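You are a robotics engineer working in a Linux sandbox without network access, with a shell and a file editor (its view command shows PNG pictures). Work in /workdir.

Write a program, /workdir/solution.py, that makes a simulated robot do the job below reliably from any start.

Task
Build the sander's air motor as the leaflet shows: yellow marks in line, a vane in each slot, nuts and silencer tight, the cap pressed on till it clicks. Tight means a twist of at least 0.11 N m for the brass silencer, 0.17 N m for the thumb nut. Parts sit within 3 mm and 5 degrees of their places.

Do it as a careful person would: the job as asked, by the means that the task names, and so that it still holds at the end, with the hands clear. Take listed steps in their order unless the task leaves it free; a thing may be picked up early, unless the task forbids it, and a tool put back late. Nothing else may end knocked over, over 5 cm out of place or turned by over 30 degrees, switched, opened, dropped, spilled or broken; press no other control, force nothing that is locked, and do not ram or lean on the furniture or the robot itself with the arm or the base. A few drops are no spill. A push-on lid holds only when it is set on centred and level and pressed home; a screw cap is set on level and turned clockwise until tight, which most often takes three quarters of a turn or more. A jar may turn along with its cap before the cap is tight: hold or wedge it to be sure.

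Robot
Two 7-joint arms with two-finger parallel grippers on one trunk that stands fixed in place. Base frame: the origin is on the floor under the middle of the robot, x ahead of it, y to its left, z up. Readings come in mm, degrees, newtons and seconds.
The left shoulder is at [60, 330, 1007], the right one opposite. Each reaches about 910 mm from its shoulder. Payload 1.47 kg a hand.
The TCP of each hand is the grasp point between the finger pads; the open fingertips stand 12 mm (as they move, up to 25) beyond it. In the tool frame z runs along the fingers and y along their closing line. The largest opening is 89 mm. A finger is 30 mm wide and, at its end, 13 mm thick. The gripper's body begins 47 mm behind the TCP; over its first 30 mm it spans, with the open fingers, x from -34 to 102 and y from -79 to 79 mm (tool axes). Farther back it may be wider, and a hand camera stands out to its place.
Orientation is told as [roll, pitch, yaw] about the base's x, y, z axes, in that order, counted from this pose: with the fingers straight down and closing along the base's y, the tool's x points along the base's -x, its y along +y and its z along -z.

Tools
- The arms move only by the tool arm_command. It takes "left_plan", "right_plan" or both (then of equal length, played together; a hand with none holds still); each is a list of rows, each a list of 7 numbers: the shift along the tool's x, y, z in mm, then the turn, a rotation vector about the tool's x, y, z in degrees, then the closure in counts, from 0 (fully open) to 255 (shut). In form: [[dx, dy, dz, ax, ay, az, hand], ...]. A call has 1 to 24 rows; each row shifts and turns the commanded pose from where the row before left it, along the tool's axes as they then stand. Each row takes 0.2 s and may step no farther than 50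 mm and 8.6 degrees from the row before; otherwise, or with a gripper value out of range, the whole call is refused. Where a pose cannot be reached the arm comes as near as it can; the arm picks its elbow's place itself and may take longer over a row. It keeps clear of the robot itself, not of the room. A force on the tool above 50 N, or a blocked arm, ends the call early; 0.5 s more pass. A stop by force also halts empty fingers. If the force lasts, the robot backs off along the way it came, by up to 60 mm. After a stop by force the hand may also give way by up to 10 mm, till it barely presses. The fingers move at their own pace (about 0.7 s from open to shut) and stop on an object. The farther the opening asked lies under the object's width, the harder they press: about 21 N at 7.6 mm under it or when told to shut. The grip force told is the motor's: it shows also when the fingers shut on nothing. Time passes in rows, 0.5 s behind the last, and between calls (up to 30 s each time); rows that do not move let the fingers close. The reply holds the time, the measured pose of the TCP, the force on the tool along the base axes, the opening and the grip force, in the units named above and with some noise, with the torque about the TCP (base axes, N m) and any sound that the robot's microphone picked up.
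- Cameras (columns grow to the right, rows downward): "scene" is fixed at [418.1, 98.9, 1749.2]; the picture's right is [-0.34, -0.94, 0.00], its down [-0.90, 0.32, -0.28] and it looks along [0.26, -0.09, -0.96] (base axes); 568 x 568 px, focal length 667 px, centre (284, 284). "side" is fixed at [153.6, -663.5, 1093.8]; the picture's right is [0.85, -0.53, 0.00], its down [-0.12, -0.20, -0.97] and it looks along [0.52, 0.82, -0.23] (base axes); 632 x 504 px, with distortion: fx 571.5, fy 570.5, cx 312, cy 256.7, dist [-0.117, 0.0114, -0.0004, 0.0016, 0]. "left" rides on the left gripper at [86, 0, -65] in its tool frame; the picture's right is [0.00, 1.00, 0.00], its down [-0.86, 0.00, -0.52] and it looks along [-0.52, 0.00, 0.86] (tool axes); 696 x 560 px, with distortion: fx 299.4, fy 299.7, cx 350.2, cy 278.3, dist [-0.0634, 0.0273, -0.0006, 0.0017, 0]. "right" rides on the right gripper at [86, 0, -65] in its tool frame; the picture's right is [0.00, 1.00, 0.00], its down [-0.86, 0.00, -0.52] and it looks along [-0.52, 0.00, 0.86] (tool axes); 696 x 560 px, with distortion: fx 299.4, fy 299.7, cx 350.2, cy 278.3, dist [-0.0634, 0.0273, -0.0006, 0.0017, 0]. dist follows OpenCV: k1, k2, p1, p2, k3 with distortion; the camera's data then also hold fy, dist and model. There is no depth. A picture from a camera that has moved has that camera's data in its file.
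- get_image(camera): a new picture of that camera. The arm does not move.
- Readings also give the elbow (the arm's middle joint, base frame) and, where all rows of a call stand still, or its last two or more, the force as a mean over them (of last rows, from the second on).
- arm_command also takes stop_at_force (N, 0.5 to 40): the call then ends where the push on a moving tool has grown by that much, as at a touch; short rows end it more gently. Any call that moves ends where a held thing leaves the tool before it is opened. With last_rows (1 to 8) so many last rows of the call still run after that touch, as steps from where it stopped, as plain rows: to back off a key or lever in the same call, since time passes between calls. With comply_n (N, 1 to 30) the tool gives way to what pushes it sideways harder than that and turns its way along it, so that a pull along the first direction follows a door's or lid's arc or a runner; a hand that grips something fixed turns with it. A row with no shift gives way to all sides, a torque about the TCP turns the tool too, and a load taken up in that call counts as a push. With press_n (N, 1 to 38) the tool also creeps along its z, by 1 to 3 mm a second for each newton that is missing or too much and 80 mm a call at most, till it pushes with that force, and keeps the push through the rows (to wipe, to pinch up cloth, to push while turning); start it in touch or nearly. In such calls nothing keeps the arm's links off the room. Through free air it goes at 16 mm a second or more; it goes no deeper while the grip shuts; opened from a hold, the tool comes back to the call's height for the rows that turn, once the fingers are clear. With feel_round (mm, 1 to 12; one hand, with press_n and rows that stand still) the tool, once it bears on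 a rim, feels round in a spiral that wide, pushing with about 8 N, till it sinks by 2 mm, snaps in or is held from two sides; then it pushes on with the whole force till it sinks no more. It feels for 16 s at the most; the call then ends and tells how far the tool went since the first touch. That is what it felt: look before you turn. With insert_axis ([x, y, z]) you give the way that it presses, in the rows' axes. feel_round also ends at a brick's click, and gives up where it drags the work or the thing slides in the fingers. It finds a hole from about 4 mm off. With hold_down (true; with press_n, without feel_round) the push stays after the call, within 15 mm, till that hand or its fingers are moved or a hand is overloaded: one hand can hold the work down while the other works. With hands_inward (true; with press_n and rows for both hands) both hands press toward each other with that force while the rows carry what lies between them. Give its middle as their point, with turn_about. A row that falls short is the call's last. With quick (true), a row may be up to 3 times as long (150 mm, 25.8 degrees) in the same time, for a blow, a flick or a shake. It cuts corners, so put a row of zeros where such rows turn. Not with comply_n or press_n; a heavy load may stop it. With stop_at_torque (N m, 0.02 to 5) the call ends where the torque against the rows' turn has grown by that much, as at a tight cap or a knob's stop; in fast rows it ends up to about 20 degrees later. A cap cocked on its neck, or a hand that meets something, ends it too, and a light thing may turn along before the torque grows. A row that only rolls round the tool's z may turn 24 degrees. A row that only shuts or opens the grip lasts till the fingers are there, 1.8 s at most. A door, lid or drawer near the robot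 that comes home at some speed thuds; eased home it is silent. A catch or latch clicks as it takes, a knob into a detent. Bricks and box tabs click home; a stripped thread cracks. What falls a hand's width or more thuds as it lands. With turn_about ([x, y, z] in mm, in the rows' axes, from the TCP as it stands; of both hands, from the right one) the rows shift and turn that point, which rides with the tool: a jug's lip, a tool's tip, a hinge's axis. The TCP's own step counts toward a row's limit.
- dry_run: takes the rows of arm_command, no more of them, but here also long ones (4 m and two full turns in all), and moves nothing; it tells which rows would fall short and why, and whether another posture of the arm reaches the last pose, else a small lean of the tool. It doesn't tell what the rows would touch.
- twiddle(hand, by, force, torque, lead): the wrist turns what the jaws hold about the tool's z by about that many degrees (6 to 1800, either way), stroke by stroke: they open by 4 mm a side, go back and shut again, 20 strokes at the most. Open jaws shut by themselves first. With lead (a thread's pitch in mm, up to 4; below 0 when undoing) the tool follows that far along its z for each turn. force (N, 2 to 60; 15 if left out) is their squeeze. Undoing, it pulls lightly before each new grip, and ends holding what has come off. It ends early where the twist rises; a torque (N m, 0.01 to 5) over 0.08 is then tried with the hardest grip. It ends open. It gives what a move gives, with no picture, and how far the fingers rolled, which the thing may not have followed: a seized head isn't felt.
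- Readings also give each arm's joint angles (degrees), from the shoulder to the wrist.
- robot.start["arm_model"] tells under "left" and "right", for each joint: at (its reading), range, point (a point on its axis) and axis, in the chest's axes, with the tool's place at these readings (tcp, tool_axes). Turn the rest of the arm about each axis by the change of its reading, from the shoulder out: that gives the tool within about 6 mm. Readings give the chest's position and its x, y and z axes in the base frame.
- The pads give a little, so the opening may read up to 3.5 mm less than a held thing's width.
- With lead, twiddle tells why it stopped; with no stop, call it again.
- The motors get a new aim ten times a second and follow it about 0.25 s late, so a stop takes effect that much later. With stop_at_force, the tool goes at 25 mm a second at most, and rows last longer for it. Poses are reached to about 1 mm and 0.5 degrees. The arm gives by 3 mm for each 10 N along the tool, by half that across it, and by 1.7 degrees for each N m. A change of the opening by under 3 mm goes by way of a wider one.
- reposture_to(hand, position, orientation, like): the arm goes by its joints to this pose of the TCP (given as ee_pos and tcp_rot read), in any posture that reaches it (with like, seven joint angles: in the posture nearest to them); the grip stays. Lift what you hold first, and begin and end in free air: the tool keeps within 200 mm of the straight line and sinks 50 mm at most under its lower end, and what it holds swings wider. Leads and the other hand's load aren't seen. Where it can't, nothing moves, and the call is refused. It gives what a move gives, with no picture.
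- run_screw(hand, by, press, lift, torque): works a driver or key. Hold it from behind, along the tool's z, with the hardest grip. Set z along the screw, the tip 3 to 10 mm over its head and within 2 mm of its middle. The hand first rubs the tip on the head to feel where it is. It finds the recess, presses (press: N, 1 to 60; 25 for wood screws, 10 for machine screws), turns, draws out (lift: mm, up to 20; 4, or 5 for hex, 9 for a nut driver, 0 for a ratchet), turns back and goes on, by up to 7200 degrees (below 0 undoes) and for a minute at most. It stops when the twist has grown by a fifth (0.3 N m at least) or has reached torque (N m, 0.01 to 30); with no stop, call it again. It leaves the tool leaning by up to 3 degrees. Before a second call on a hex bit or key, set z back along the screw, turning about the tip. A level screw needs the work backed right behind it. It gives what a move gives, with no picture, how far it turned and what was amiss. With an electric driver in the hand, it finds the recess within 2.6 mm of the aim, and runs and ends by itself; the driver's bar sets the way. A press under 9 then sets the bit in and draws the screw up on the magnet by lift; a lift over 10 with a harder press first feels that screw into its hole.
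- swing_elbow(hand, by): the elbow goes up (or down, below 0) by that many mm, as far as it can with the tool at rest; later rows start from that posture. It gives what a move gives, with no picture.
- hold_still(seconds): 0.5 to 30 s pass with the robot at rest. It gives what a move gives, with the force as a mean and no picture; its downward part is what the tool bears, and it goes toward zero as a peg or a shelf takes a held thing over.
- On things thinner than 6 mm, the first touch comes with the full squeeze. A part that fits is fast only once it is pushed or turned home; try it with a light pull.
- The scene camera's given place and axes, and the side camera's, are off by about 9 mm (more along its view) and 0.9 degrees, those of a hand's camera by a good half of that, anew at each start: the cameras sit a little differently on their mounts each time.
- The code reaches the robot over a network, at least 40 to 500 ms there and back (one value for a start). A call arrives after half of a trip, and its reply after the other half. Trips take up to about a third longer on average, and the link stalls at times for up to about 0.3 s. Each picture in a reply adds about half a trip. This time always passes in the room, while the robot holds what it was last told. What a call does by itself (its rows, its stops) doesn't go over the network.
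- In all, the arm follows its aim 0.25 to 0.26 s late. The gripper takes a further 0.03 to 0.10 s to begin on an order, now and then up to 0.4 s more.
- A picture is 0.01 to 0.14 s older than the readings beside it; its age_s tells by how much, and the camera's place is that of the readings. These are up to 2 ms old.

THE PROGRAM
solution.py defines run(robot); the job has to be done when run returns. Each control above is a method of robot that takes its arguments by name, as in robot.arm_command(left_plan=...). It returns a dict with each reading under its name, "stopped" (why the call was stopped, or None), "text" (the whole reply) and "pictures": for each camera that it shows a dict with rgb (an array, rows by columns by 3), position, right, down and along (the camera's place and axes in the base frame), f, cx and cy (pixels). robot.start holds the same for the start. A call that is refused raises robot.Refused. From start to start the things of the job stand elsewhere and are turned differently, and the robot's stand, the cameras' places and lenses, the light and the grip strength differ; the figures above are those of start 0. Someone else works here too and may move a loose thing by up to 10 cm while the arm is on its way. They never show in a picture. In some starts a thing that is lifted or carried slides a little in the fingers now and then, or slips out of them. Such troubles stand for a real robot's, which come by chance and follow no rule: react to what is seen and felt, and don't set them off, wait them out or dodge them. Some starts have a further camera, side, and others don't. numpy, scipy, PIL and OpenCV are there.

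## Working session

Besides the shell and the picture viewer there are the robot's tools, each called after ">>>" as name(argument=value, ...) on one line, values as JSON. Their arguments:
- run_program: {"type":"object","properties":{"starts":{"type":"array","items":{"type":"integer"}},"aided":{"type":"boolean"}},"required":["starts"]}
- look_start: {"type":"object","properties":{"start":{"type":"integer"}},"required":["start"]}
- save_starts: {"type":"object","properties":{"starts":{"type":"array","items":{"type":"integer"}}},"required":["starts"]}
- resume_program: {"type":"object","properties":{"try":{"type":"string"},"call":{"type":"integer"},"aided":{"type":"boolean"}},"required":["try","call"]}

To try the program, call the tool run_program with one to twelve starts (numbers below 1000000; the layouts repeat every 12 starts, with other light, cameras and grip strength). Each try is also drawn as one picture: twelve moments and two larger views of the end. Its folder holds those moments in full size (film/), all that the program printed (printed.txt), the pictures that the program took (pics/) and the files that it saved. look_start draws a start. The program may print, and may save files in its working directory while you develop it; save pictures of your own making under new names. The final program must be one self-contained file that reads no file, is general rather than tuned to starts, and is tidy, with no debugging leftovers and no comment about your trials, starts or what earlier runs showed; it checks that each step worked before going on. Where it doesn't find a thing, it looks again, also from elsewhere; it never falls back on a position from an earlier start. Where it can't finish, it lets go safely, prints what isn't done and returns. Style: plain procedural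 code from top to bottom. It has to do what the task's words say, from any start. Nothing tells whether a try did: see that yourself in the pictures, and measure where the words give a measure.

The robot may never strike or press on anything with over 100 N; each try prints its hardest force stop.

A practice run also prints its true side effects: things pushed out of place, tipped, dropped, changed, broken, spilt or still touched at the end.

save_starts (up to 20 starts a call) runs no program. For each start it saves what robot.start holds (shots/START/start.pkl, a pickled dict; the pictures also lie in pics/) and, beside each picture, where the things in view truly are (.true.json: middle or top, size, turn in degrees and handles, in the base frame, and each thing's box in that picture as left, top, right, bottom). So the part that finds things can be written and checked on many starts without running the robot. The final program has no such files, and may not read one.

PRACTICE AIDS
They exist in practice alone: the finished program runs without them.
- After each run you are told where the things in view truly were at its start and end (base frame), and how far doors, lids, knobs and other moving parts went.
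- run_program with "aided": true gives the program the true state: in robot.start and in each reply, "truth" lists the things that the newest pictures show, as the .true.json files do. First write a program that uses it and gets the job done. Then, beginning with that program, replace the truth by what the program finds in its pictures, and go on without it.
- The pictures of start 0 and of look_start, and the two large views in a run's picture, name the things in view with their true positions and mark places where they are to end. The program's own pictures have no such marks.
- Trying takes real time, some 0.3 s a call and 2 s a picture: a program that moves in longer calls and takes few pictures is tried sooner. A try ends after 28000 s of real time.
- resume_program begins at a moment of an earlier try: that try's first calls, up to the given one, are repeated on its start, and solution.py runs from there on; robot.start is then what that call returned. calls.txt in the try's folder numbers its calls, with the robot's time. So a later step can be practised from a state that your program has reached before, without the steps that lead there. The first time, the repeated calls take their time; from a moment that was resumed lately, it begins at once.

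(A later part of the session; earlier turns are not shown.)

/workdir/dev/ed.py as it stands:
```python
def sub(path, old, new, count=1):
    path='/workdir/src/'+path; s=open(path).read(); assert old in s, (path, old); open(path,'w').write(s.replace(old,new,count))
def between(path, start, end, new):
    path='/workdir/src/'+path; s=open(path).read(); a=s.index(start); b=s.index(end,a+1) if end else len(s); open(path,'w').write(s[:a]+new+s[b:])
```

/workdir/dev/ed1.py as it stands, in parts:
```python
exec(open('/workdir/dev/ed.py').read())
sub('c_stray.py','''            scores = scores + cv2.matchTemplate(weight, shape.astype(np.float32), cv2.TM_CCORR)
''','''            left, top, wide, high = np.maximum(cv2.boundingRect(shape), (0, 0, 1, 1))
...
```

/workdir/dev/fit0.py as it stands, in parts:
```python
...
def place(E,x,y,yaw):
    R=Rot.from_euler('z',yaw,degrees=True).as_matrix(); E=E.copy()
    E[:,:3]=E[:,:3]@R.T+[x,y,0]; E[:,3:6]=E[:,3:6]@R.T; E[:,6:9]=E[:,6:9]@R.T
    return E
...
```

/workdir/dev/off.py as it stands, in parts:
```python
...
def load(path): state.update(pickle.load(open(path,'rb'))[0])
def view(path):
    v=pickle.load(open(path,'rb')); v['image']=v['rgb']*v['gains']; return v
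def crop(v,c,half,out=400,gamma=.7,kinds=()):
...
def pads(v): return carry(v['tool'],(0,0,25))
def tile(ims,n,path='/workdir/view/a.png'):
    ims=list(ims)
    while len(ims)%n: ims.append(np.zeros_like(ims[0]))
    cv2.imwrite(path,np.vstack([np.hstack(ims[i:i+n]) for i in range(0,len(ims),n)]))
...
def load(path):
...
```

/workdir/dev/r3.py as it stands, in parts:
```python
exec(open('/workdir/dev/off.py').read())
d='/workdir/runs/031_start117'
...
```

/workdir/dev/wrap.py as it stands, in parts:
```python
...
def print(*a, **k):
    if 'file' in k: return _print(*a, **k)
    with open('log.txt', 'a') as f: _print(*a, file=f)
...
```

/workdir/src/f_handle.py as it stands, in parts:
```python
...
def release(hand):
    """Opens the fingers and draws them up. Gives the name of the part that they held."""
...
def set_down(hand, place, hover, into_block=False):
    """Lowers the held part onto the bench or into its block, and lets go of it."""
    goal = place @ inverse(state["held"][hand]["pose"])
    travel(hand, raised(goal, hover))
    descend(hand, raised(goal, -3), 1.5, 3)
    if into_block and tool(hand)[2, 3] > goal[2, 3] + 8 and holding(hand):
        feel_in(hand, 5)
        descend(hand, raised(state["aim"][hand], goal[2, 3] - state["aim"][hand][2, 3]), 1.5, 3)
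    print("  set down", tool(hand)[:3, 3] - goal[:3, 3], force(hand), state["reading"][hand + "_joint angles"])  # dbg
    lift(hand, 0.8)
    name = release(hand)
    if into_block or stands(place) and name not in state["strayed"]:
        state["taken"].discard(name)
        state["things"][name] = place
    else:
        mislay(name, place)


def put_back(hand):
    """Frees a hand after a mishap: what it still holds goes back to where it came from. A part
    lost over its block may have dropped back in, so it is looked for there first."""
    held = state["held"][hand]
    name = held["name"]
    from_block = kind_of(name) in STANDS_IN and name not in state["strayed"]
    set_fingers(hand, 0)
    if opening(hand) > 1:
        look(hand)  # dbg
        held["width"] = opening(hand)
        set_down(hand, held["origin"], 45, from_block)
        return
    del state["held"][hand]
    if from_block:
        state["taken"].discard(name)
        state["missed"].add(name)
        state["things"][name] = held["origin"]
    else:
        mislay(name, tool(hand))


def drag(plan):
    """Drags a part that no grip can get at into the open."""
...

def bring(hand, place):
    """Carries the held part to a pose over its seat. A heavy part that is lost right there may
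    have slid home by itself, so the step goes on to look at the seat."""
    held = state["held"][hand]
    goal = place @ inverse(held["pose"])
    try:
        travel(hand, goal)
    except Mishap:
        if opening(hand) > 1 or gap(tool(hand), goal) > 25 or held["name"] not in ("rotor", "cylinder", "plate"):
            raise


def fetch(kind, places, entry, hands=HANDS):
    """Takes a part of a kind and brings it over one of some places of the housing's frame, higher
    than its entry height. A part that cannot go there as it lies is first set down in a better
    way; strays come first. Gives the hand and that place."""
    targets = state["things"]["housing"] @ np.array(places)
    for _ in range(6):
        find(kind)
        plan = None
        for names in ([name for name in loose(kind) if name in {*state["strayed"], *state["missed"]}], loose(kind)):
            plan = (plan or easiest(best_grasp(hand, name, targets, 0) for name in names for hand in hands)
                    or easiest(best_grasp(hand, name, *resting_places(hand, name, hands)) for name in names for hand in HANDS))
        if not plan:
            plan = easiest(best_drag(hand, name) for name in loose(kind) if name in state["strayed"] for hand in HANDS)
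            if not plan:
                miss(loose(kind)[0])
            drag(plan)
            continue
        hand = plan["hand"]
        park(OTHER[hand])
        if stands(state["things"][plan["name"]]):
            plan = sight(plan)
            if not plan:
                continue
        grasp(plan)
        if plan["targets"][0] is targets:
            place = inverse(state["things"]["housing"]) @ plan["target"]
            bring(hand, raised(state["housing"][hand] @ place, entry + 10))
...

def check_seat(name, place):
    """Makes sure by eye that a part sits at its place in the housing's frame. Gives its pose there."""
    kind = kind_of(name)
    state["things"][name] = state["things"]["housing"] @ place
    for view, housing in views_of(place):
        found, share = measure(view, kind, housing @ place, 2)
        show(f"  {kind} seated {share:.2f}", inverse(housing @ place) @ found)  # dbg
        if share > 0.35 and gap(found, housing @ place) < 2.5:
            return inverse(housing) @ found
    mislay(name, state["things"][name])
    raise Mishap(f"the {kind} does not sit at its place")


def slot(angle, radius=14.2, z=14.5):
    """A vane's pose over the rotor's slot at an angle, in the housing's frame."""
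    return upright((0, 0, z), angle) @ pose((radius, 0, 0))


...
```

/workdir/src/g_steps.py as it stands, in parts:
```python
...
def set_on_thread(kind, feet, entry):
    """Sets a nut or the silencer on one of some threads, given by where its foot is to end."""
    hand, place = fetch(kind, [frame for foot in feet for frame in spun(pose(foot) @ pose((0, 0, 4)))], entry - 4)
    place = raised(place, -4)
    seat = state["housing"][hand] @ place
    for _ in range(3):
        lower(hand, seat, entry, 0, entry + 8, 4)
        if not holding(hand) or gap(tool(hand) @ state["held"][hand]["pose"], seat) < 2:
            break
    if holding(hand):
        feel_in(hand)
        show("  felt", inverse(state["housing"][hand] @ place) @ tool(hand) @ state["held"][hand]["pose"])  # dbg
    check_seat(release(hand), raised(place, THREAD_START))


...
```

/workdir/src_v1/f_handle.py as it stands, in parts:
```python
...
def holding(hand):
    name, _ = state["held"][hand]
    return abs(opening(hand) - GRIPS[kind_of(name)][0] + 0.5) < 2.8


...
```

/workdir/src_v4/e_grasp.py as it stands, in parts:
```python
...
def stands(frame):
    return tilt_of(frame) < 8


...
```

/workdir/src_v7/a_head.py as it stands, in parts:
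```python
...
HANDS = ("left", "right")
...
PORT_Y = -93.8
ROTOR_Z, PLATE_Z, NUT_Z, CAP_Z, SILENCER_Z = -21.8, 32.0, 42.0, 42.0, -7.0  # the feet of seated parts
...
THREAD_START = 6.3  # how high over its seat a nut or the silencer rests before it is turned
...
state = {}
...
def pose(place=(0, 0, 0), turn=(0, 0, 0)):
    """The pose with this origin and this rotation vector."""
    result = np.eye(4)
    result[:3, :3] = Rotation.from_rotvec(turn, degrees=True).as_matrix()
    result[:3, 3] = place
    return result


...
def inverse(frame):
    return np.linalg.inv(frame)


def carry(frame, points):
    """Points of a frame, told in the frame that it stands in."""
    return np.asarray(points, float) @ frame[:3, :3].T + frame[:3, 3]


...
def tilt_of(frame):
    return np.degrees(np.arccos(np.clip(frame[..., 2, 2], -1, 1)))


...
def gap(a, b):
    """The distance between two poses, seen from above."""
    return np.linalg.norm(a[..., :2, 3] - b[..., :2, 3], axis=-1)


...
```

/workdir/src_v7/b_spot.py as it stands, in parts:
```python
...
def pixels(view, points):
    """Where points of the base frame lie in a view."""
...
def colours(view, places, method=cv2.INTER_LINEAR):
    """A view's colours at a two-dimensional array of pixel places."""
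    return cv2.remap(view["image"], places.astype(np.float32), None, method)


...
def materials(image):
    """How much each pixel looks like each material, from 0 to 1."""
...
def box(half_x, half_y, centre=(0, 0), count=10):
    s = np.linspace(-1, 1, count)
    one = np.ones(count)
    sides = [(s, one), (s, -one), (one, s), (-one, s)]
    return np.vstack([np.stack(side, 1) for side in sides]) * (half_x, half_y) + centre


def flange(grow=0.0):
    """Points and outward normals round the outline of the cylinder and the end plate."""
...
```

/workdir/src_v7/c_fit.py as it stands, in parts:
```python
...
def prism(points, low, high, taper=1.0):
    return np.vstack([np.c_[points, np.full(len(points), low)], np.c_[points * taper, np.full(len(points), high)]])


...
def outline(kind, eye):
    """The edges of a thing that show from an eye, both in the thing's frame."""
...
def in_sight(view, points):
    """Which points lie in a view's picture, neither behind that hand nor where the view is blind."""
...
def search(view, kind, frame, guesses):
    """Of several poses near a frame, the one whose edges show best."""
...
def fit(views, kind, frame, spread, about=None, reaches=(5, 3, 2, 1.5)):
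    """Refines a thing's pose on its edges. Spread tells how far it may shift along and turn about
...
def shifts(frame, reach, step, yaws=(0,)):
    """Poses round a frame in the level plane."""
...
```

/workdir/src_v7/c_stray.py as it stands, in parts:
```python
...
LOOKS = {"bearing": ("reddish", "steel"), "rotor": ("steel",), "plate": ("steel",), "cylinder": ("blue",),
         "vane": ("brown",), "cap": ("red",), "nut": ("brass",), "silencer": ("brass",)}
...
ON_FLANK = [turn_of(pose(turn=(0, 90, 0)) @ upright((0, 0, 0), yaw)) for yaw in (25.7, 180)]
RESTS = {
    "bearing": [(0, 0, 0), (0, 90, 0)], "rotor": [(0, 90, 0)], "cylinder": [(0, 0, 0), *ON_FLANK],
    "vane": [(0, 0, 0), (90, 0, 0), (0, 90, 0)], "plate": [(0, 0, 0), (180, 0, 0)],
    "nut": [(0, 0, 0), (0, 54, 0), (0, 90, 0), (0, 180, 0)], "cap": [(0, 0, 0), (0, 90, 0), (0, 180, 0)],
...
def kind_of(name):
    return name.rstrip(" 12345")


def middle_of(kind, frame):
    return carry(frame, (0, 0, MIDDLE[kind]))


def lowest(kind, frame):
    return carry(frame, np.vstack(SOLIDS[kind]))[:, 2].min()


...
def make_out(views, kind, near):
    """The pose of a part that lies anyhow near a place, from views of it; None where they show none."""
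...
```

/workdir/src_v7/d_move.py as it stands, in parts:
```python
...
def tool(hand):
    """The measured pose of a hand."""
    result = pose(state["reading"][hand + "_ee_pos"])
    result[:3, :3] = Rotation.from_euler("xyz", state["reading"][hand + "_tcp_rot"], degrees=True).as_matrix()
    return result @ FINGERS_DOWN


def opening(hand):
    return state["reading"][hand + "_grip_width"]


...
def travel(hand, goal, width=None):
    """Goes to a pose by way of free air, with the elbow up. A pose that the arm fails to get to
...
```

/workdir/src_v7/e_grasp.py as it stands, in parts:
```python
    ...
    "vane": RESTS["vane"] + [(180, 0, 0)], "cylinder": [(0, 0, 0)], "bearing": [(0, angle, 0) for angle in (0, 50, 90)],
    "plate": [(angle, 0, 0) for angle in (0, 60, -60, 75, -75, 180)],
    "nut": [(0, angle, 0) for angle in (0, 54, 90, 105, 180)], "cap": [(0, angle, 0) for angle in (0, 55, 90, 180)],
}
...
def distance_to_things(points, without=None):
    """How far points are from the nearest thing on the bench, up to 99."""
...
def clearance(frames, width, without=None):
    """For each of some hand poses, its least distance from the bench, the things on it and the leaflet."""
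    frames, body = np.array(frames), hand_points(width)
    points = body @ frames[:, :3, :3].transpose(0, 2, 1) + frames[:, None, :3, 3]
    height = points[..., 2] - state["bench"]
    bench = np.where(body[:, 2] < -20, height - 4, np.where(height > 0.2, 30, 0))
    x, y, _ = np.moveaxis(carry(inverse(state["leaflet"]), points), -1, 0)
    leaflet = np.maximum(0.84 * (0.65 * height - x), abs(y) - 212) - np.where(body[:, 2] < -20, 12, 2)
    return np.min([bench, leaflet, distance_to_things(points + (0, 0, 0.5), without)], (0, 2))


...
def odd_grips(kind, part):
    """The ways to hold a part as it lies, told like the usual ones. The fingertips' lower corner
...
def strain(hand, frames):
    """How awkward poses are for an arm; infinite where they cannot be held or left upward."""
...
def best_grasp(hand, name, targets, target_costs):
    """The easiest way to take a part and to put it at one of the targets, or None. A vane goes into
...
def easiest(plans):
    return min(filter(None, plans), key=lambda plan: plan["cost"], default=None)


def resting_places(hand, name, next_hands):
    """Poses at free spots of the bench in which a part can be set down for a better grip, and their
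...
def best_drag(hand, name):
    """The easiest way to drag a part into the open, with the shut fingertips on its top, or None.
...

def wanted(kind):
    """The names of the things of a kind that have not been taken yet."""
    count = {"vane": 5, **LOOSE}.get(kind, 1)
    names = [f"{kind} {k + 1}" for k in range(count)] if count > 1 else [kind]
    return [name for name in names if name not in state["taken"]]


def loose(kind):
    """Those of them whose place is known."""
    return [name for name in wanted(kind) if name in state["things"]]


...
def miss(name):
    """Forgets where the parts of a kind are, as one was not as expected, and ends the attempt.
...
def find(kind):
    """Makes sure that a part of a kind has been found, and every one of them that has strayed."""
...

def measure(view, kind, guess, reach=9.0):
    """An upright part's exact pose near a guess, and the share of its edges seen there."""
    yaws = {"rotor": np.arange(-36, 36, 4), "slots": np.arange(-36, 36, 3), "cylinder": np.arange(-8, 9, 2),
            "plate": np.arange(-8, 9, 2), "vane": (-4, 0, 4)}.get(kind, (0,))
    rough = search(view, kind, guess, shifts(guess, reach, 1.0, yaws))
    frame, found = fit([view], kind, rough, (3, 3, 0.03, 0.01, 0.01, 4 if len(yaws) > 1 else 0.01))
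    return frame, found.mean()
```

```bash
cd /workdir
export OMP_NUM_THREADS=1; cat > dev/fp.py <<'E'
exec(open('/workdir/dev/off.py').read())
import collections
seats={'rotor':pose((0,0,ROTOR_Z)),'cylinder':pose(),'plate':pose((0,0,PLATE_Z)),'bearing':pose((0,0,PLATE_Z+5)),'nut':pose((0,45,NUT_Z+THREAD_START)),'cap':pose((0,0,CAP_Z+1)),'silencer':pose((0,PORT_Y,SILENCER_Z+THREAD_START))}
res=collections.defaultdict(list)
for d in sorted(glob.glob('/workdir/runs/03[0-3]_start*'))[::2]:
    load(d+'/state_99.pkl')
    for p in sorted(glob.glob(d+'/v*.pkl')):
        v=view(p)
        if 'tool' not in v or v['held'] or v['hand'] not in v['housing'] or len(v['housing'])<2: continue
        H=v['housing'][v['hand']]
        if gap(v['tool'],H)>110 or v['tool'][2,3]>930: continue
        for k,s in seats.items():
            if '031' in d and k=='cap': continue
            there=any(kind_of(n)==k and np.linalg.norm((f-H@s)[:3,3])<3 for n,f in v['things'].items())
            lost=d[-10:] in('033_start1','033_start4','033_start9') and k=='plate'
            later=[n for n,f in v['things'].items() if gap(f,H)<100 and kind_of(n) in list(seats)[list(seats).index(k)+1:]]
            if later or (not there and any(kind_of(n)==k and gap(f,H@s)<3 and abs(f[2,3]-(H@s)[2,3])<10 for n,f in v['things'].items())): continue
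            if not there and np.random.rand()<.6: continue
            f,share=measure(v,k,H@s,2)
            res[k,there and not lost].append((share*(gap(f,H@s)<2.5),p[-22:]))
for key in sorted(res):
    a=np.array([x[0] for x in res[key]]); print(key,len(a),np.percentile(a,[0,5,25,50,75,95,100]).round(2), '' if key[1] else sorted(res[key])[-2:])
E
timeout 560 python3 dev/fp.py
```

```text
('bearing', False) 142 [0.   0.   0.   0.   0.11 0.16 0.35] [(np.float64(0.20833333333333334), '031_start114/v0286.pkl'), (np.float64(0.3472222222222222), 's/033_start4/v0298.pkl')]
('bearing', True) 31 [0. 0. 1. 1. 1. 1. 1.] 
('cap', False) 131 [0.   0.   0.   0.   0.11 0.2  0.26] [(np.float64(0.2553191489361702), 's/033_start8/v0271.pkl'), (np.float64(0.2608695652173913), 's/033_start8/v0170.pkl')]
('cap', True) 22 [0.   0.   0.54 0.8  0.88 0.93 1.  ] 
('cylinder', False) 2 [0.   0.01 0.04 0.08 0.12 0.16 0.16] [(np.float64(0.0), 's/033_start8/v0050.pkl'), (np.float64(0.16483516483516483), 's/033_start8/v0052.pkl')]
('nut', False) 169 [0.   0.   0.   0.   0.   0.14 0.19] [(np.float64(0.18518518518518517), '031_start120/v0228.pkl'), (np.float64(0.18518518518518517), 's/032_start4/v0242.pkl')]
('nut', True) 20 [0.59 0.61 0.72 0.83 0.89 0.98 1.  ] 
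('plate', False) 3 [0.   0.   0.   0.   0.1  0.18 0.21] [(np.float64(0.0), 's/033_start8/v0052.pkl'), (np.float64(0.2054794520547945), 's/033_start8/v0050.pkl')]
('rotor', False) 1 [0. 0. 0. 0. 0. 0. 0.] [(np.float64(0.0), 's/033_start8/v0050.pkl')]
('silencer', False) 206 [0.   0.   0.   0.   0.   0.   0.83] [(np.float64(0.813953488372093), 's/033_start6/v0385.pkl'), (np.float64(0.8333333333333334), 's/033_start6/v0363.pkl')]
('silencer', True) 22 [0.45 0.51 0.55 0.62 0.79 0.95 0.95] 
```

```bash
cd /workdir; export OMP_NUM_THREADS=1; sed -i "s/if gap(f,H)<100 and kind_of(n) in/if gap(f,H)<100 and not (kind_of(n)=='bearing' and f[2,3]<H[2,3]) and kind_of(n) in/; s/for k,s in seats.items():/for k,s in list(seats.items())[:3]:/; s/if not there and np.random.rand()<.6: continue/pass/; s/\[::2\]:/:/" dev/fp.py
python3 - <<'E'
s=open('/workdir/dev/fp.py').read()
s=s.replace("res[k,there and not lost].append(","""if k=='plate':
                pts=carry(f,np.c_[flange(-3)[0],np.full(44,10.)]); pts=pts[in_sight(v,pts)]
                m=materials(colours(v,pixels(v,pts[None]))) if len(pts) else None
                if m and share>.3: res['blue',there and not lost].append((m['blue'].mean(),p[-22:])); res['steel',there and not lost].append((m['steel'].mean(),p[-22:]))
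            res[k,there and not lost].append(""").replace("'' if key[1] else sorted(res[key])[-2:]","[x[1] for x in (sorted(res[key])[:2] if key[1] else sorted(res[key])[-2:])]")
open('/workdir/dev/fp.py','w').write(s)
E
timeout 560 python3 dev/fp.py; grep -h "seated" runs/03[0-3]_*/log.txt | awk '{print $1,$3}' | sort -k1,1 -k2,2n | awk '{a[$1]=a[$1]" "$2} END{for(k in a) print k, substr(a[k],1,70)}'
```

```text
('blue', False) 378 [0.   0.   0.43 0.6  0.64 0.68 1.  ] ['030_start110/v0173.pkl', 's/033_start3/v0099.pkl']
('blue', True) 41 [0. 0. 0. 0. 0. 0. 0.] ['/032_start10/v0214.pkl', '/032_start11/v0347.pkl']
('cylinder', False) 140 [0.   0.   0.   0.   0.16 0.23 0.29] ['031_start113/v0067.pkl', '030_start101/v0064.pkl']
('cylinder', True) 569 [0.   0.66 0.78 0.82 0.85 0.91 0.95] ['/033_start10/v0088.pkl', 's/032_start9/v0346.pkl']
('plate', False) 761 [0.   0.   0.   0.   0.29 0.38 0.88] ['s/032_start9/v0397.pkl', 's/032_start9/v0395.pkl']
('plate', True) 42 [0.   0.5  0.61 0.65 0.74 0.82 0.83] ['s/032_start3/v0255.pkl', 's/032_start6/v0238.pkl']
('rotor', False) 71 [0.   0.   0.   0.   0.   0.21 0.45] ['031_start116/v0070.pkl', 's/032_start3/v0111.pkl']
('rotor', True) 68 [0.   0.   0.62 0.85 0.92 0.96 0.98] ['s/032_start4/v0105.pkl', 's/033_start0/v0066.pkl']
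('steel', False) 378 [0.   0.03 0.03 0.07 0.23 0.52 1.  ] ['s/032_start9/v0395.pkl', 's/032_start9/v0397.pkl']
('steel', True) 41 [0.99 1.   1.   1.   1.   1.   1.  ] ['s/033_start3/v0272.pkl', '/032_start10/v0214.pkl']
rotor  0.17 0.18 0.19 0.21 0.21 0.22 0.23 0.24 0.29 0.35 0.45 0.46 0.62 0.62
cap  0.50 0.57 0.59 0.66 0.68 0.71 0.80 0.80 0.80 0.80 0.80 0.84 0.84 0.84
nut  0.57 0.61 0.61 0.66 0.67 0.67 0.69 0.69 0.70 0.74 0.76 0.76 0.76 0.76
plate  0.28 0.30 0.30 0.32 0.35 0.37 0.40 0.49 0.50 0.52 0.55 0.56 0.59 0.59
bearing  0.36 0.39 0.40 0.40 0.42 0.43 0.43 0.44 0.45 0.46 0.48 0.48 0.48 0.67
cylinder  0.07 0.08 0.11 0.13 0.16 0.17 0.18 0.19 0.24 0.25 0.25 0.41 0.65 0.68
silencer  0.45 0.45 0.47 0.47 0.48 0.48 0.48 0.51 0.51 0.51 0.52 0.53 0.55 0.56
```

```bash
cd /workdir; grep -E "rotor seated 0\.[0-5]|cylinder seated 0\.[2-5]" runs/03[0-3]_*/log.txt | cut -c6-100; for s in 0 6 7 11; do echo "--- $s"; sed -n '/CHAOS late drop \(rotor\|vane\|silencer\)/,$p' runs/033_start$s/log.txt | grep -v "^    \|survey\|swing\|  ->" | cut -c1-135 | head -$((s==6?22:9)); done
```

```text
032_start0/log.txt:  rotor seated 0.46 [-1.05  1.6  -0.  ] [ 0.  -0.  26.9]
033_start0/log.txt:  rotor seated 0.21 [-3.   -3.45  0.  ] [  0.   0. -19.]
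033_start0/log.txt:  rotor seated 0.17 [ 2.97  2.58 -0.  ] [ 0.  -0.  -6.6]
033_start0/log.txt:  rotor seated 0.24 [ 3.04 -3.24  0.  ] [  0.    0.  -23.3]
033_start0/log.txt:  rotor seated 0.23 [4.09 1.18 0.  ] [  0.    0.  -37.7]
033_start2/log.txt:  cylinder seated 0.24 [-2.29 -0.66 -0.  ] [-0.   0.  -4.8]
033_start2/log.txt:  cylinder seated 0.25 [-3.04  0.47 -0.  ] [-0.   0.  -1.9]
033_start2/log.txt:  cylinder seated 0.25 [-3.04  0.09 -0.  ] [-0. -0. 10.]
033_start2/log.txt:  cylinder seated 0.41 [-3.06  0.28 -0.  ] [0.  0.  5.8]
033_start5/log.txt:  rotor seated 0.22 [ 0.05 -4.85  0.  ] [  0.    0.  -23.9]
033_start5/log.txt:  rotor seated 0.19 [-3.78  1.29  0.  ] [  0.   -0.  -31.3]
033_start5/log.txt:  rotor seated 0.18 [-0.02 -2.19 -0.  ] [ -0.    0.  -32.7]
033_start5/log.txt:  rotor seated 0.21 [ 3.21  0.1  -0.  ] [ -0.   -0.  -36.8]
033_start9/log.txt:  rotor seated 0.29 [ 1.95 -2.6  -0.  ] [ -0.    0.  -36.1]
033_start9/log.txt:  rotor seated 0.35 [ 1.32  3.68 -0.  ] [ -0.    0.  -27.4]
033_start9/log.txt:  rotor seated 0.45 [0.88 1.2  0.  ] [-0.  -0.  -8.3]
--- 0
  CHAOS late drop rotor [-18.  15.] [  1. -11.  -4.]
  TRUE 62 rotor [111.9  36.  -94.7] tool [ -17.1 -114.6   96.8] tilt 137 w 0.0
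  TRUE 63 rotor [111.9  35.9 -94.7] tool [ -17.1 -114.6   96.8] tilt 137 w 0.0
  rotor seated 0.21 [-3.   -3.45  0.  ] [  0.   0. -19.]
  rotor seated 0.17 [ 2.97  2.58 -0.  ] [ 0.  -0.  -6.6]
  rotor seated 0.24 [ 3.04 -3.24  0.  ] [  0.    0.  -23.3]
  rotor seated 0.23 [4.09 1.18 0.  ] [  0.    0.  -37.7]
rotor: the rotor does not sit at its place; trying again
Traceback (most recent call last):
--- 6
  CHAOS late drop silencer [1. 0.] [-0.  1.  1.]
silencer: the silencer slipped in the fingers; trying again
  silencer seen 0.19 off 11.1 [825.1  107.29 764.85] [-0.   0.  18.9]
silencer: the silencer could not be gripped; trying again
  examined silencer tilt 0 middle [680.63 -34.06 799.89] [680.63 -34.06 777.89] [  -0.    -0.  -179.4]
  silencer seen 0.91 off 2.4 [680.66 -36.43 777.89] [   0.     0.  -179.4]
  grasp silencer right w 22.5 cost 0 lean 0 droop 0.90 roll 295 -> lean 0 droop 0.90 roll 295 tilt 0 at [680. -34. 775.]
  down [ 0.34  0.13 -0.17] [-0.3 -0.7 -0.3] [27.6, 54.1, -4.2, 61.4, 3.9, 64.6, 112.8]
silencer: the silencer slipped in the fingers; trying again
  TRUE 375 silencer [ -0.6   5.6 -16.8] tool [-5.6  0.3 16.8] tilt 0 w 16.4
silencer: the silencer slipped in the fingers; trying again
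  examined silencer tilt 0 middle [680.51 -34.49 799.89] [680.51 -34.49 777.89] [  0.    0.  179.3]
  silencer seen 0.93 off 1.5 [680.59 -36.03 777.89] [  0.   -0.  179.3]
  grasp silencer right w 22.5 cost 0 lean 0 droop 0.90 roll 296 -> lean 0 droop 0.90 roll 295 tilt 0 at [680. -34. 775.]
  down [ 0.41  0.13 -0.17] [-0.2  0.3 -0.2] [45.0, 60.0, -37.5, 59.7, 34.1, 69.9, 101.7]
silencer: the silencer slipped in the fingers; trying again
  TRUE 393 silencer [ -0.3   4.8 -26.2] tool [-5.   0.3 26.1] tilt 0 w 14.7
silencer: the silencer slipped in the fingers; trying again
  examined silencer tilt 0 middle [679.86 -34.38 799.89] [679.86 -34.38 777.89] [ 0.   0.  14.3]
  silencer seen 0.93 off 1.8 [680.66 -35.98 777.89] [ 0.   0.  14.3]
  grasp silencer right w 22.5 cost 0 lean 0 droop 0.90 roll 296 -> lean 0 droop 0.90 roll 295 tilt 0 at [680. -34. 775.]
  down [-0.26  0.08 -0.07] [-0.5  0.7  0.2] [46.8, 61.2, -41.3, 59.8, 37.8, 70.9, 100.5]
--- 7
  CHAOS late drop vane 5 [-0.  1.] [-1.  1. -0.]
vane 1: the vane slipped in the fingers; trying again
  vane 5 seen 0.54 off 8.1 [ 614.45 -235.77  747.85] [-0.  -0.   5.3]
  grasp vane 5 right w 3.6 cost 9 lean 6 droop 0.55 roll 185 -> lean 6 droop 0.86 roll 178 tilt 0 at [669.  53. 792.]
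  down [ 0.13  0.43 -0.96] [ 0.4 -0.9 -0.3] [0.4, 26.2, 9.8, 115.2, -8.5, 33.4, 10.7]
  not held 0.0
vane 1: the vane could not be gripped; trying again
  vane 5 seen 0.58 off 9.1 [ 614.12 -235.96  747.85] [-0.   0.   5.9]
  grasp vane 5 right w 3.6 cost 9 lean 6 droop 0.55 roll 184 -> lean 6 droop 0.86 roll 178 tilt 0 at [669.  53. 792.]
--- 11
  CHAOS late drop vane 2 [-0.  1.] [0. 0. 1.]
vane 1: the vane slipped in the fingers; trying again
  vane 2 seen 0.00 off 7.1 [ 581.   -168.31  747.95] [-0.  -0.  12.3]
vane 1: the vane could not be gripped; trying again
  fell short 0 None [-1.58  3.7   3.15] [-0.2   0.4  -0.39] [1.5, 8.2, 10.0, 107.0, -1.6, 65.3, -158.8]
  examined vane 2 tilt 90 middle [669.57  45.7  811.68] [674.1   30.77 811.68] [  17.6 -118.2 -118.2]
  vane 5 seen 1.00 off 3.4 [ 604.76 -281.64  747.95] [0.  0.  8.3]
  grasp vane 5 right w 3.6 cost 8 lean 6 droop 0.53 roll 177 -> lean 6 droop 0.39 roll 180 tilt 0 at [ 500. -280.  740.]
  down [-0.46  1.69 -0.87] [-1.3 -0.5  0.7] [28.1, 25.4, -23.4, 118.8, 18.5, 32.9, -16.1]
```

```bash
cd /workdir; for d in runs/030_start10{0,1,2,3,4,5} ; do awk '/== (lower|upper) bearing/{f=1} /== (rotor|nut 1)/{f=0} f&&/touch |pressed|seated/{printf "%s %.1f %s | ", $1, ($1=="touch"?$3:$1=="pressed"?$2:$3), ""}' $d/log.txt; echo; done; for s in 1 8 2; do echo "--- $s"; sed -n '/CHAOS late drop \(bearing\|nut\|cyl\)/,$p' runs/033_start$s/log.txt | grep -v "^    \|survey\|swing\|  ->\|lower (" | cut -c1-115 | head -$((s==2?12:5)); done
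```

```text
touch -0.2  | pressed -0.2  | bearing 1.0  | touch 0.2  | pressed -0.2  | bearing 1.0  | 
touch 0.0  | pressed -0.3  | bearing 1.0  | touch -0.3  | pressed -0.3  | bearing 1.0  | 
touch -0.2  | pressed -0.2  | bearing 1.0  | touch 0.0  | pressed 0.1  | bearing 1.0  | 
touch -0.0  | pressed -0.1  | bearing 1.0  | touch -0.0  | pressed -0.1  | bearing 1.0  | 
touch -0.2  | pressed -0.2  | bearing 1.0  | touch -0.1  | pressed -0.0  | bearing 1.0  | 
touch 0.1  | pressed 0.1  | bearing 1.0  | touch 0.2  | pressed 0.2  | bearing 1.0  | 
--- 1
  CHAOS late drop bearing 1 [1. 8.] [ -9.  -4. -15.]
lower bearing: the bearing slipped in the fingers; trying again
  examined bearing 1 tilt 0 middle [652.59  49.6  783.1 ] [652.59  49.6  778.1 ] [  -0.    -0.  -161.2]
  bearing 1 seen 1.00 off 0.4 [652.41  49.99 778.09] [   0.     0.  -161.2]
  grasp bearing 1 left w 32.0 cost 11 lean 0 droop 0.84 roll 284 -> lean 0 droop 0.87 roll 278 tilt 0 at [680.  60.
--- 8
  CHAOS late drop bearing 2 [-22. -21.] [ 1. 12. -7.]
lower bearing: the bearing slipped in the fingers; trying again
  examined bearing 2 tilt 0 middle [598.79  44.55 744.95] [598.79  44.55 739.95] [  -0.    -0.  -170.2]
  bearing 2 seen 1.00 off 0.1 [598.91  44.64 739.95] [   0.    -0.  -170.2]
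  grasp bearing 2 left w 32.0 cost 4 lean 0 droop 0.73 roll 218 -> lean 0 droop 0.87 roll 233 tilt 0 at [680.  60. 
--- 2
  CHAOS late drop cylinder [-10. -19.] [  5. -20.   5.]
  TRUE 79 cylinder [  0.6  -2.9 -95.1] tool [ 3.2  0.  95.1] tilt 0 w 0.0
  TRUE 80 cylinder [  0.6  -2.9 -95.1] tool [ 3.2  0.  95.1] tilt 0 w 0.0
  cylinder seated 0.24 [-2.29 -0.66 -0.  ] [-0.   0.  -4.8]
  cylinder seated 0.25 [-3.04  0.47 -0.  ] [-0.   0.  -1.9]
  cylinder seated 0.25 [-3.04  0.09 -0.  ] [-0. -0. 10.]
  cylinder seated 0.41 [-3.06  0.28 -0.  ] [0.  0.  5.8]
cylinder: the cylinder does not sit at its place; trying again
  examined cylinder tilt 0 middle [677.37  57.48 793.82] [677.32  57.55 777.82] [ 0.3  0.1 57.8]
  cylinder seen 0.72 off 0.2 [677.15  57.68 777.82] [ 0.3  0.1 57.9]
  grasp cylinder left w 58.7 cost 4 lean 0 droop 0.88 roll 160 -> lean 0 droop 0.88 roll 102 tilt 0 at [679.  59. 7
  down [-0.46  0.86  0.09] [ 0.1 -0.2  0.5] [37.1, 53.2, -22.3, 66.5, 19.8, 64.2, -29.7]
```

```bash
cd /workdir; export OMP_NUM_THREADS=1; python3 - <<'E'
import sys; sys.path.insert(0,'dev')
from ed import *
between('f_handle.py','def bring(hand, place):','def fetch(kind','''def bring(hand, place):
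    """Carries the held part to a pose over its seat. A part that is lost right there may have
    dropped in by itself, so the step goes on and looks at the seat."""
    goal = place @ inverse(state["held"][hand]["pose"])
    try:
        travel(hand, goal)
    except Mishap:
        if opening(hand) > 1 or gap(tool(hand), goal) > 25:
            raise


''')
sub('f_handle.py','''        if share > 0.35 and gap(found, housing @ place) < 2.5:
''','''        if share > 0.35 and gap(found, housing @ place) < 2.5 and (kind != "plate" or plate_shows(view, found)):
''')
sub('f_handle.py','''def check_seat(name, place):''','''def plate_shows(view, frame):
    """Tells the end plate by its colour from the cylinder under it, which has the same outline."""
    face = carry(frame, prism(flange(-3)[0], 10, 10))
    return materials(colours(view, pixels(view, face[None])))["steel"][0] @ in_sight(view, face) > 0.85 * in_sight(view, face).sum()


def check_seat(name, place):''')
sub('f_handle.py','''    return materials(colours(view, pixels(view, face[None])))["steel"][0] @ in_sight(view, face) > 0.85 * in_sight(view, face).sum()
''','''    steel, shown = materials(colours(view, pixels(view, face[None])))["steel"][0], in_sight(view, face)
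    return steel @ shown > 0.85 * shown.sum()
''')
sub('f_handle.py','''    if from_block:
        state["taken"].discard(name)''','''    if from_block and gap(tool(hand), held["origin"]) < 150:
        state["taken"].discard(name)''')
sub('g_steps.py','''    name = release(hand)
    for newtons in (15, 25, 35):
        felt''','''    lost, name = not holding(hand), release(hand)
    if lost:
        check_seat(name, place)
    for newtons in (15, 25, 35):
        felt''')
E
python3 - <<'E'
exec(open('dev/off.py').read())
ims=[]
for s,c,h in ((0,(790,96,765),70),(7,(675,52,812),45),(11,(670,46,812),45)):
    d=f'runs/033_start{s}'; load(d+'/state_99.pkl')
    vs=[(p,view(p)) for p in sorted(glob.glob(d+'/v*.pkl'))[-45:]]
    vs=[(p,v) for p,v in vs if 'tool' in v and in_sight(v,np.array([c],float))[0] and gap(v['tool'],pose(c))<50 and not v['held']]
    print(s,[p[-8:-4] for p,v in vs])
    ims+=[crop(v,c,h,300) for p,v in vs[-3:]]
tile(ims,3)
E
grep -E "examined|drag|grasp|again" runs/033_start7/log.txt | tail -12 | cut -c1-130
```

```text
0 ['0076', '0078', '0080', '0090', '0092', '0094']
7 ['0006', '0008', '0010', '0012', '0014', '0020', '0022', '0024', '0026', '0028', '0069', '0085', '0086']
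11 []
vane 1: the vane could not be gripped; trying again
  grasp vane 5 right w 3.6 cost 9 lean 6 droop 0.55 roll 185 -> lean 6 droop 0.86 roll 178 tilt 0 at [669.  53. 792.]
vane 1: the vane could not be gripped; trying again
  grasp vane 5 right w 3.6 cost 9 lean 6 droop 0.55 roll 184 -> lean 6 droop 0.86 roll 178 tilt 0 at [669.  53. 792.]
vane 1: the vane could not be gripped; trying again
  grasp vane 5 right w 3.6 cost 9 lean 6 droop 0.55 roll 185 -> lean 6 droop 0.86 roll 178 tilt 0 at [669.  53. 792.]
vane 1: the vane could not be gripped; trying again
  grasp vane 5 right w 3.6 cost 9 lean 6 droop 0.55 roll 185 -> lean 6 droop 0.86 roll 178 tilt 0 at [669.  53. 792.]
vane 1: the vane could not be gripped; trying again
  grasp vane 5 right w 3.6 cost 9 lean 6 droop 0.55 roll 186 -> lean 6 droop 0.86 roll 178 tilt 0 at [669.  53. 792.]
    grasp(plan)
  File "solution.py", line 1480, in grasp
```

View /workdir/view/a.png

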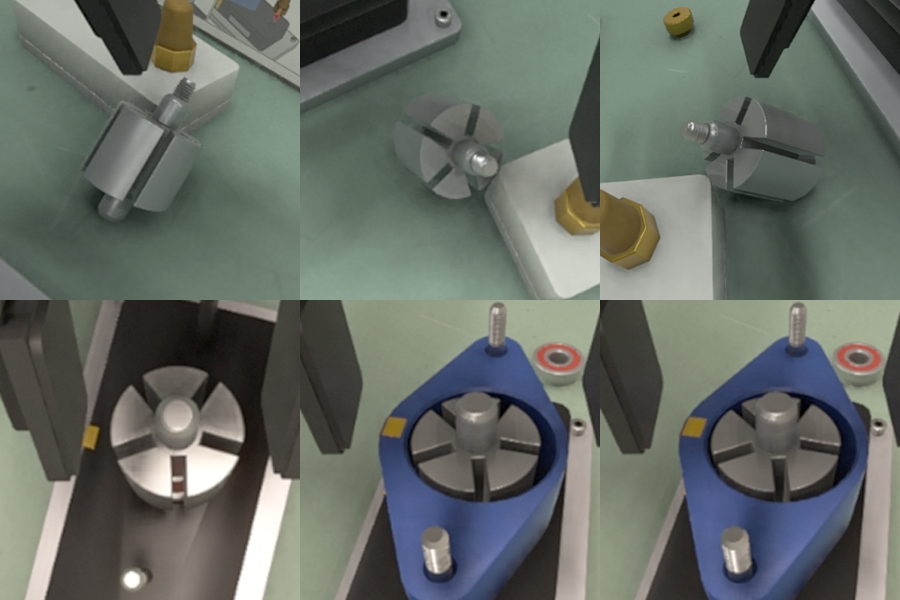

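```bash
cd /workdir; export OMP_NUM_THREADS=1; python3 - <<'E'
import sys; sys.path.insert(0,'dev')
from ed import *
between('f_handle.py','def plate_shows','def check_seat','')
sub('f_handle.py',' and (kind != "plate" or plate_shows(view, found)):',':')
between('e_grasp.py','def measure(view',None,'''def colour_shown(view, kind, frame):
    """How much of a part's top face shows the part's colour, from 0 to 1."""
    face = carry(frame, FACES[kind])
    shown = in_sight(view, face)
    return materials(colours(view, pixels(view, face[None])))[LOOKS[kind][0]][0] @ shown / max(1, shown.sum())


def measure(view, kind, guess, reach=9.0):
    """An upright part's exact pose near a guess, and the share of its edges seen there."""
    yaws = {"rotor": np.arange(-36, 36, 4), "slots": np.arange(-36, 36, 3), "cylinder": np.arange(-8, 9, 2),
            "plate": np.arange(-8, 9, 2), "vane": (-4, 0, 4)}.get(kind, (0,))
    rough = search(view, kind, guess, shifts(guess, reach, 1.0, yaws))
    frame, found = fit([view], kind, rough, (3, 3, 0.03, 0.01, 0.01, 4 if len(yaws) > 1 else 0.01))
    return frame, found.mean() * (kind not in FACES or colour_shown(view, kind, frame) > 0.6)
''')
sub('e_grasp.py','''

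def wanted(kind):''','''
# Points on the top of the parts whose edges alone may deceive: the end plate's are like the
# cylinder's, and a vane's are like those of its empty slot.
FACES = {"plate": prism(flange(-3)[0], 10, 10), "vane": prism(box(4.5, 0.5, count=5), 31.2, 31.2)}


def wanted(kind):''')
sub('c_stray.py','''"rotor": [(0, 90, 0)], "cylinder": [(0, 0, 0), *ON_FLANK],
    "vane": [(0, 0, 0), (90, 0, 0), (0, 90, 0)], "plate"''','''"rotor": [(0, 55, 0), (0, 90, 0), (0, 137, 0)],
    "cylinder": [(0, 0, 0), *ON_FLANK], "vane": [(0, 0, 0), (90, 0, 0), (0, 90, 0)], "plate"''')
sub('e_grasp.py','''    "plate": [(angle, 0, 0) for angle in (0, 60, -60, 75, -75, 180)],
''','''    "plate": [(angle, 0, 0) for angle in (0, 60, -60, 75, -75, 180)], "rotor": [(0, 90, 0)],
''')
E
cat > dev/fp2.py <<'E'
exec(open('/workdir/dev/off.py').read())
import collections
res=collections.defaultdict(list); _c=colour_shown; last=[0]
def colour_shown(v,k,f): last[0]=_c(v,k,f); return 1
for d in sorted(glob.glob('/workdir/runs/03[0-3]_start*')):
    load(d+'/state_99.pkl')
    for p in sorted(glob.glob(d+'/v*.pkl')):
        v=view(p)
        if 'tool' not in v or v['held'] or len(v['housing'])<2: continue
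        H=v['housing'][v['hand']]; tip=pose(pads(v))
        for k in ('plate','vane'):
            c=[(gap(f,tip),f) for n,f in v['things'].items() if kind_of(n)==k and stands(f) and (k=='plate' or gap(f,H)>40) and gap(f,tip)<25 and tip[2,3]-f[2,3]<70 and v['opening']>30]
            if not c: continue
            f,share=measure(v,k,min(c,key=lambda x:x[0])[1],9)
            if share>.33: res[k].append((round(float(last[0]),2),round(float(share),2),p[-20:-4]))
for k in res: print(k,len(res[k]),np.percentile([x[0] for x in res[k]],[5,10,25,50]),sorted(res[k])[:16])
E
timeout 570 python3 dev/fp2.py
```

```text
vane 265 [1. 1. 1. 1.] [(0.0, 0.42, '032_start7/v0125'), (0.0, 0.54, '033_start7/v0119'), (0.0, 0.62, '033_start7/v0155'), (0.01, 0.38, '033_start3/v0095'), (0.02, 0.58, '033_start7/v0137'), (0.03, 0.54, '032_start7/v0116'), (0.03, 0.58, '033_start7/v0110'), (0.04, 0.54, '033_start7/v0101'), (0.04, 0.58, '033_start7/v0128'), (0.07, 0.58, '033_start7/v0146'), (1.0, 0.9, '032_start5/v0210'), (1.0, 0.9, '1_start116/v0145'), (1.0, 0.93, '0_start101/v0137'), (1.0, 0.96, '0_start110/v0147'), (1.0, 0.96, '1_start115/v0151'), (1.0, 0.97, '033_start4/v0123')]
plate 117 [0.05 0.07 0.91 1.  ] [(0.05, 0.38, '033_start4/v0246'), (0.05, 0.4, '033_start4/v0231'), (0.05, 0.4, '033_start9/v0325'), (0.05, 0.41, '033_start1/v0325'), (0.05, 0.43, '033_start9/v0363'), (0.05, 0.44, '033_start9/v0311'), (0.05, 0.46, '033_start9/v0283'), (0.07, 0.36, '033_start9/v0309'), (0.07, 0.4, '033_start1/v0323'), (0.07, 0.45, '033_start4/v0244'), (0.07, 0.46, '033_start9/v0323'), (0.07, 0.49, '033_start9/v0285'), (0.07, 0.55, '033_start4/v0229'), (0.07, 0.56, '033_start1/v0337'), (0.08, 0.45, '033_start9/v0365'), (0.08, 0.49, '033_start1/v0299')]
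```

```bash
cd /workdir; export OMP_NUM_THREADS=1
sed -i "s/for k in ('plate','vane'):/for k in ('plate',):/; s/sorted(res\[k\])\[:16\]/[x for x in sorted(res[k]) if .15<x[0]<.97]/" dev/fp2.py; timeout 280 python3 dev/fp2.py &
python3 - <<'E'
exec(open('dev/off.py').read())
d='runs/033_start0'; load(d+'/state_99.pkl')
for ns in (('0076','0078','0080'),('0090','0092','0094')):
    vs=[view(f'{d}/v{n}.pkl') for n in ns]; state['things']=dict(vs[0]['things'])
    import io,contextlib as c
    with c.redirect_stdout(io.StringIO()): f=make_out(vs,'rotor',np.array([785,90,740.]))
    print(None if f is None else (middle_of('rotor',f),tilt_of(f)))
state['things']['rotor']=f; state['strayed']['rotor']=middle_of('rotor',f); state['barred']={h:[] for h in HANDS}
for h in HANDS:
    p=best_grasp(h,'rotor',*resting_places(h,'rotor',HANDS)); print(h,p and (p['cost'],p['width'],tilt_of(p['target'])))
d='runs/033_start11'; load(d+'/state_99.pkl')
for p in sorted(glob.glob(d+'/v*.pkl')):
    t=pickle.load(open(p,'rb'))['things']
    if 'vane 2' in t and t['vane 2'][2,3]>800: break
state['things']=dict(t); state['barred']={h:[] for h in HANDS}; print(p, lowest('vane',t['vane 2']), t['cylinder'][2,3]+32)
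for h in HANDS:
    p=best_grasp(h,'vane 2',*resting_places(h,'vane 2',['right'])); print(h,p and (p['cost'],p['width'],tilt_of(p['target'])))
    p=best_drag(h,'vane 2'); print(h,p and (p['cost'],p['way']))
    for w,g,grips,costs in odd_grips('vane',t['vane 2']):
        F=t['vane 2']@grips; ok=strain(h,F)<np.inf
        print(w,len(grips),ok.sum(),np.minimum(*(clearance(F[ok],w+m,'vane 2') for m in (0,g))).max())
E
wait
```

```text
(array([787.13,  95.84, 766.1 ]), np.float64(137.00106573087083))
(array([787.6 ,  96.02, 766.04]), np.float64(137.00329832188936))
left (np.float64(212.17149174406381), 40.0, np.float64(89.99999999999999))
right (np.float64(229.8553812986487), 40.0, np.float64(89.99999999999999))
runs/033_start11/v0125.pkl 809.9783322576104 810.0056678681248
left None
left (np.float64(59.77866286567058), array([-77.27,  20.71,   0.  ]))
11.8 156 114 0.8378474543570746
31.2 78 54 0.44091331464161954
right None
right (np.float64(81.18002521812217), array([-77.27,  20.71,   0.  ]))
11.8 156 48 0.9180234090734984
31.2 78 28 0.44091331464161954
plate 117 [0.05 0.07 0.91 1.  ] [(0.31, 0.37, '033_start1/v0321'), (0.34, 0.35, '033_start9/v0321'), (0.34, 0.38, '033_start9/v0367'), (0.35, 0.35, '033_start9/v0287'), (0.38, 0.4, '033_start4/v0227'), (0.5, 0.33, '1_start121/v0287'), (0.5, 0.39, '0_start110/v0285'), (0.51, 0.33, '1_start123/v0300'), (0.53, 0.33, '032_start4/v0421'), (0.53, 0.43, '1_start116/v0352'), (0.84, 0.6, '033_start2/v0287'), (0.91, 0.55, '033_start2/v0289'), (0.95, 0.72, '032_start7/v0259')]
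```

```bash
cd /workdir; export OMP_NUM_THREADS=1; python3 - <<'E'
import sys; sys.path.insert(0,'dev')
from ed import *
sub('e_grasp.py','colour_shown(view, kind, frame) > 0.6','colour_shown(view, kind, frame) > 0.7')
sub('e_grasp.py','distance_to_things(points + (0, 0, 0.5), without)','distance_to_things(points + (0, 0, 0.9), without)')
between('f_handle.py','def fetch(kind','        hand = plan["hand"]\n        park','''def next_plan(kind, targets, hands):
    """What to do next with a part of a kind, strays first: to take it to one of the targets, else to
    set it down in a better way, else to drag it into the open. None if nothing can be done."""
    def direct(names):
        return easiest(best_grasp(hand, name, targets, 0) for name in names for hand in hands)

    def aside(names):
        return easiest(best_grasp(hand, name, *resting_places(hand, name, hands)) for name in names for hand in HANDS)

    odd = [name for name in loose(kind) if name in {*state["strayed"], *state["missed"]}]
    others = [name for name in loose(kind) if name not in odd]
    drags = (best_drag(hand, name) for name in odd if name in state["strayed"] for hand in HANDS)
    return direct(odd) or aside(odd) or direct(others) or easiest(drags) or aside(others)


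def fetch(kind, places, entry, hands=HANDS):
    """Takes a part of a kind and brings it over one of some places of the housing's frame, higher
    than its entry height. Gives the hand and that place."""
    targets = state["things"]["housing"] @ np.array(places)
    for _ in range(6):
        find(kind)
        plan = next_plan(kind, targets, hands)
        if not plan:
            miss(loose(kind)[0])
        if "way" in plan:
            drag(plan)
            continue
''')
E
sed -n '/^def fetch/,/^NUDGES/p' src/f_handle.py | tail -22; dev/mk.sh "" None "dict(by={0:'rotor! cap!',1:'plate! nut!',4:'plate! cap!',6:'silencer! bearing!',7:'vane! plate!',9:'vane! plate!',10:'nut! cap!',11:'vane! silencer!'},seed=4)"
```

```text
        if not plan:
            miss(loose(kind)[0])
        if "way" in plan:
            drag(plan)
            continue
        hand = plan["hand"]
        park(OTHER[hand])
        if stands(state["things"][plan["name"]]):
            plan = sight(plan)
            if not plan:
                continue
        grasp(plan)
        if plan["targets"][0] is targets:
            place = inverse(state["things"]["housing"]) @ plan["target"]
            bring(hand, raised(state["housing"][hand] @ place, entry + 10))
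            look(hand)  # dbg
            return hand, place
        set_down(hand, plan["target"], 15)
    raise Mishap(f"the {kind} could not be set upright")


NUDGES = [(0, 0), (0, 0), (0, 0.7), (0, -0.7), (0.8, 0), (-0.8, 0), (0, 0), (0.7, 1.2), (-0.7, -1.2), (-0.7, 1.2), (0.7, -1.2)]
```

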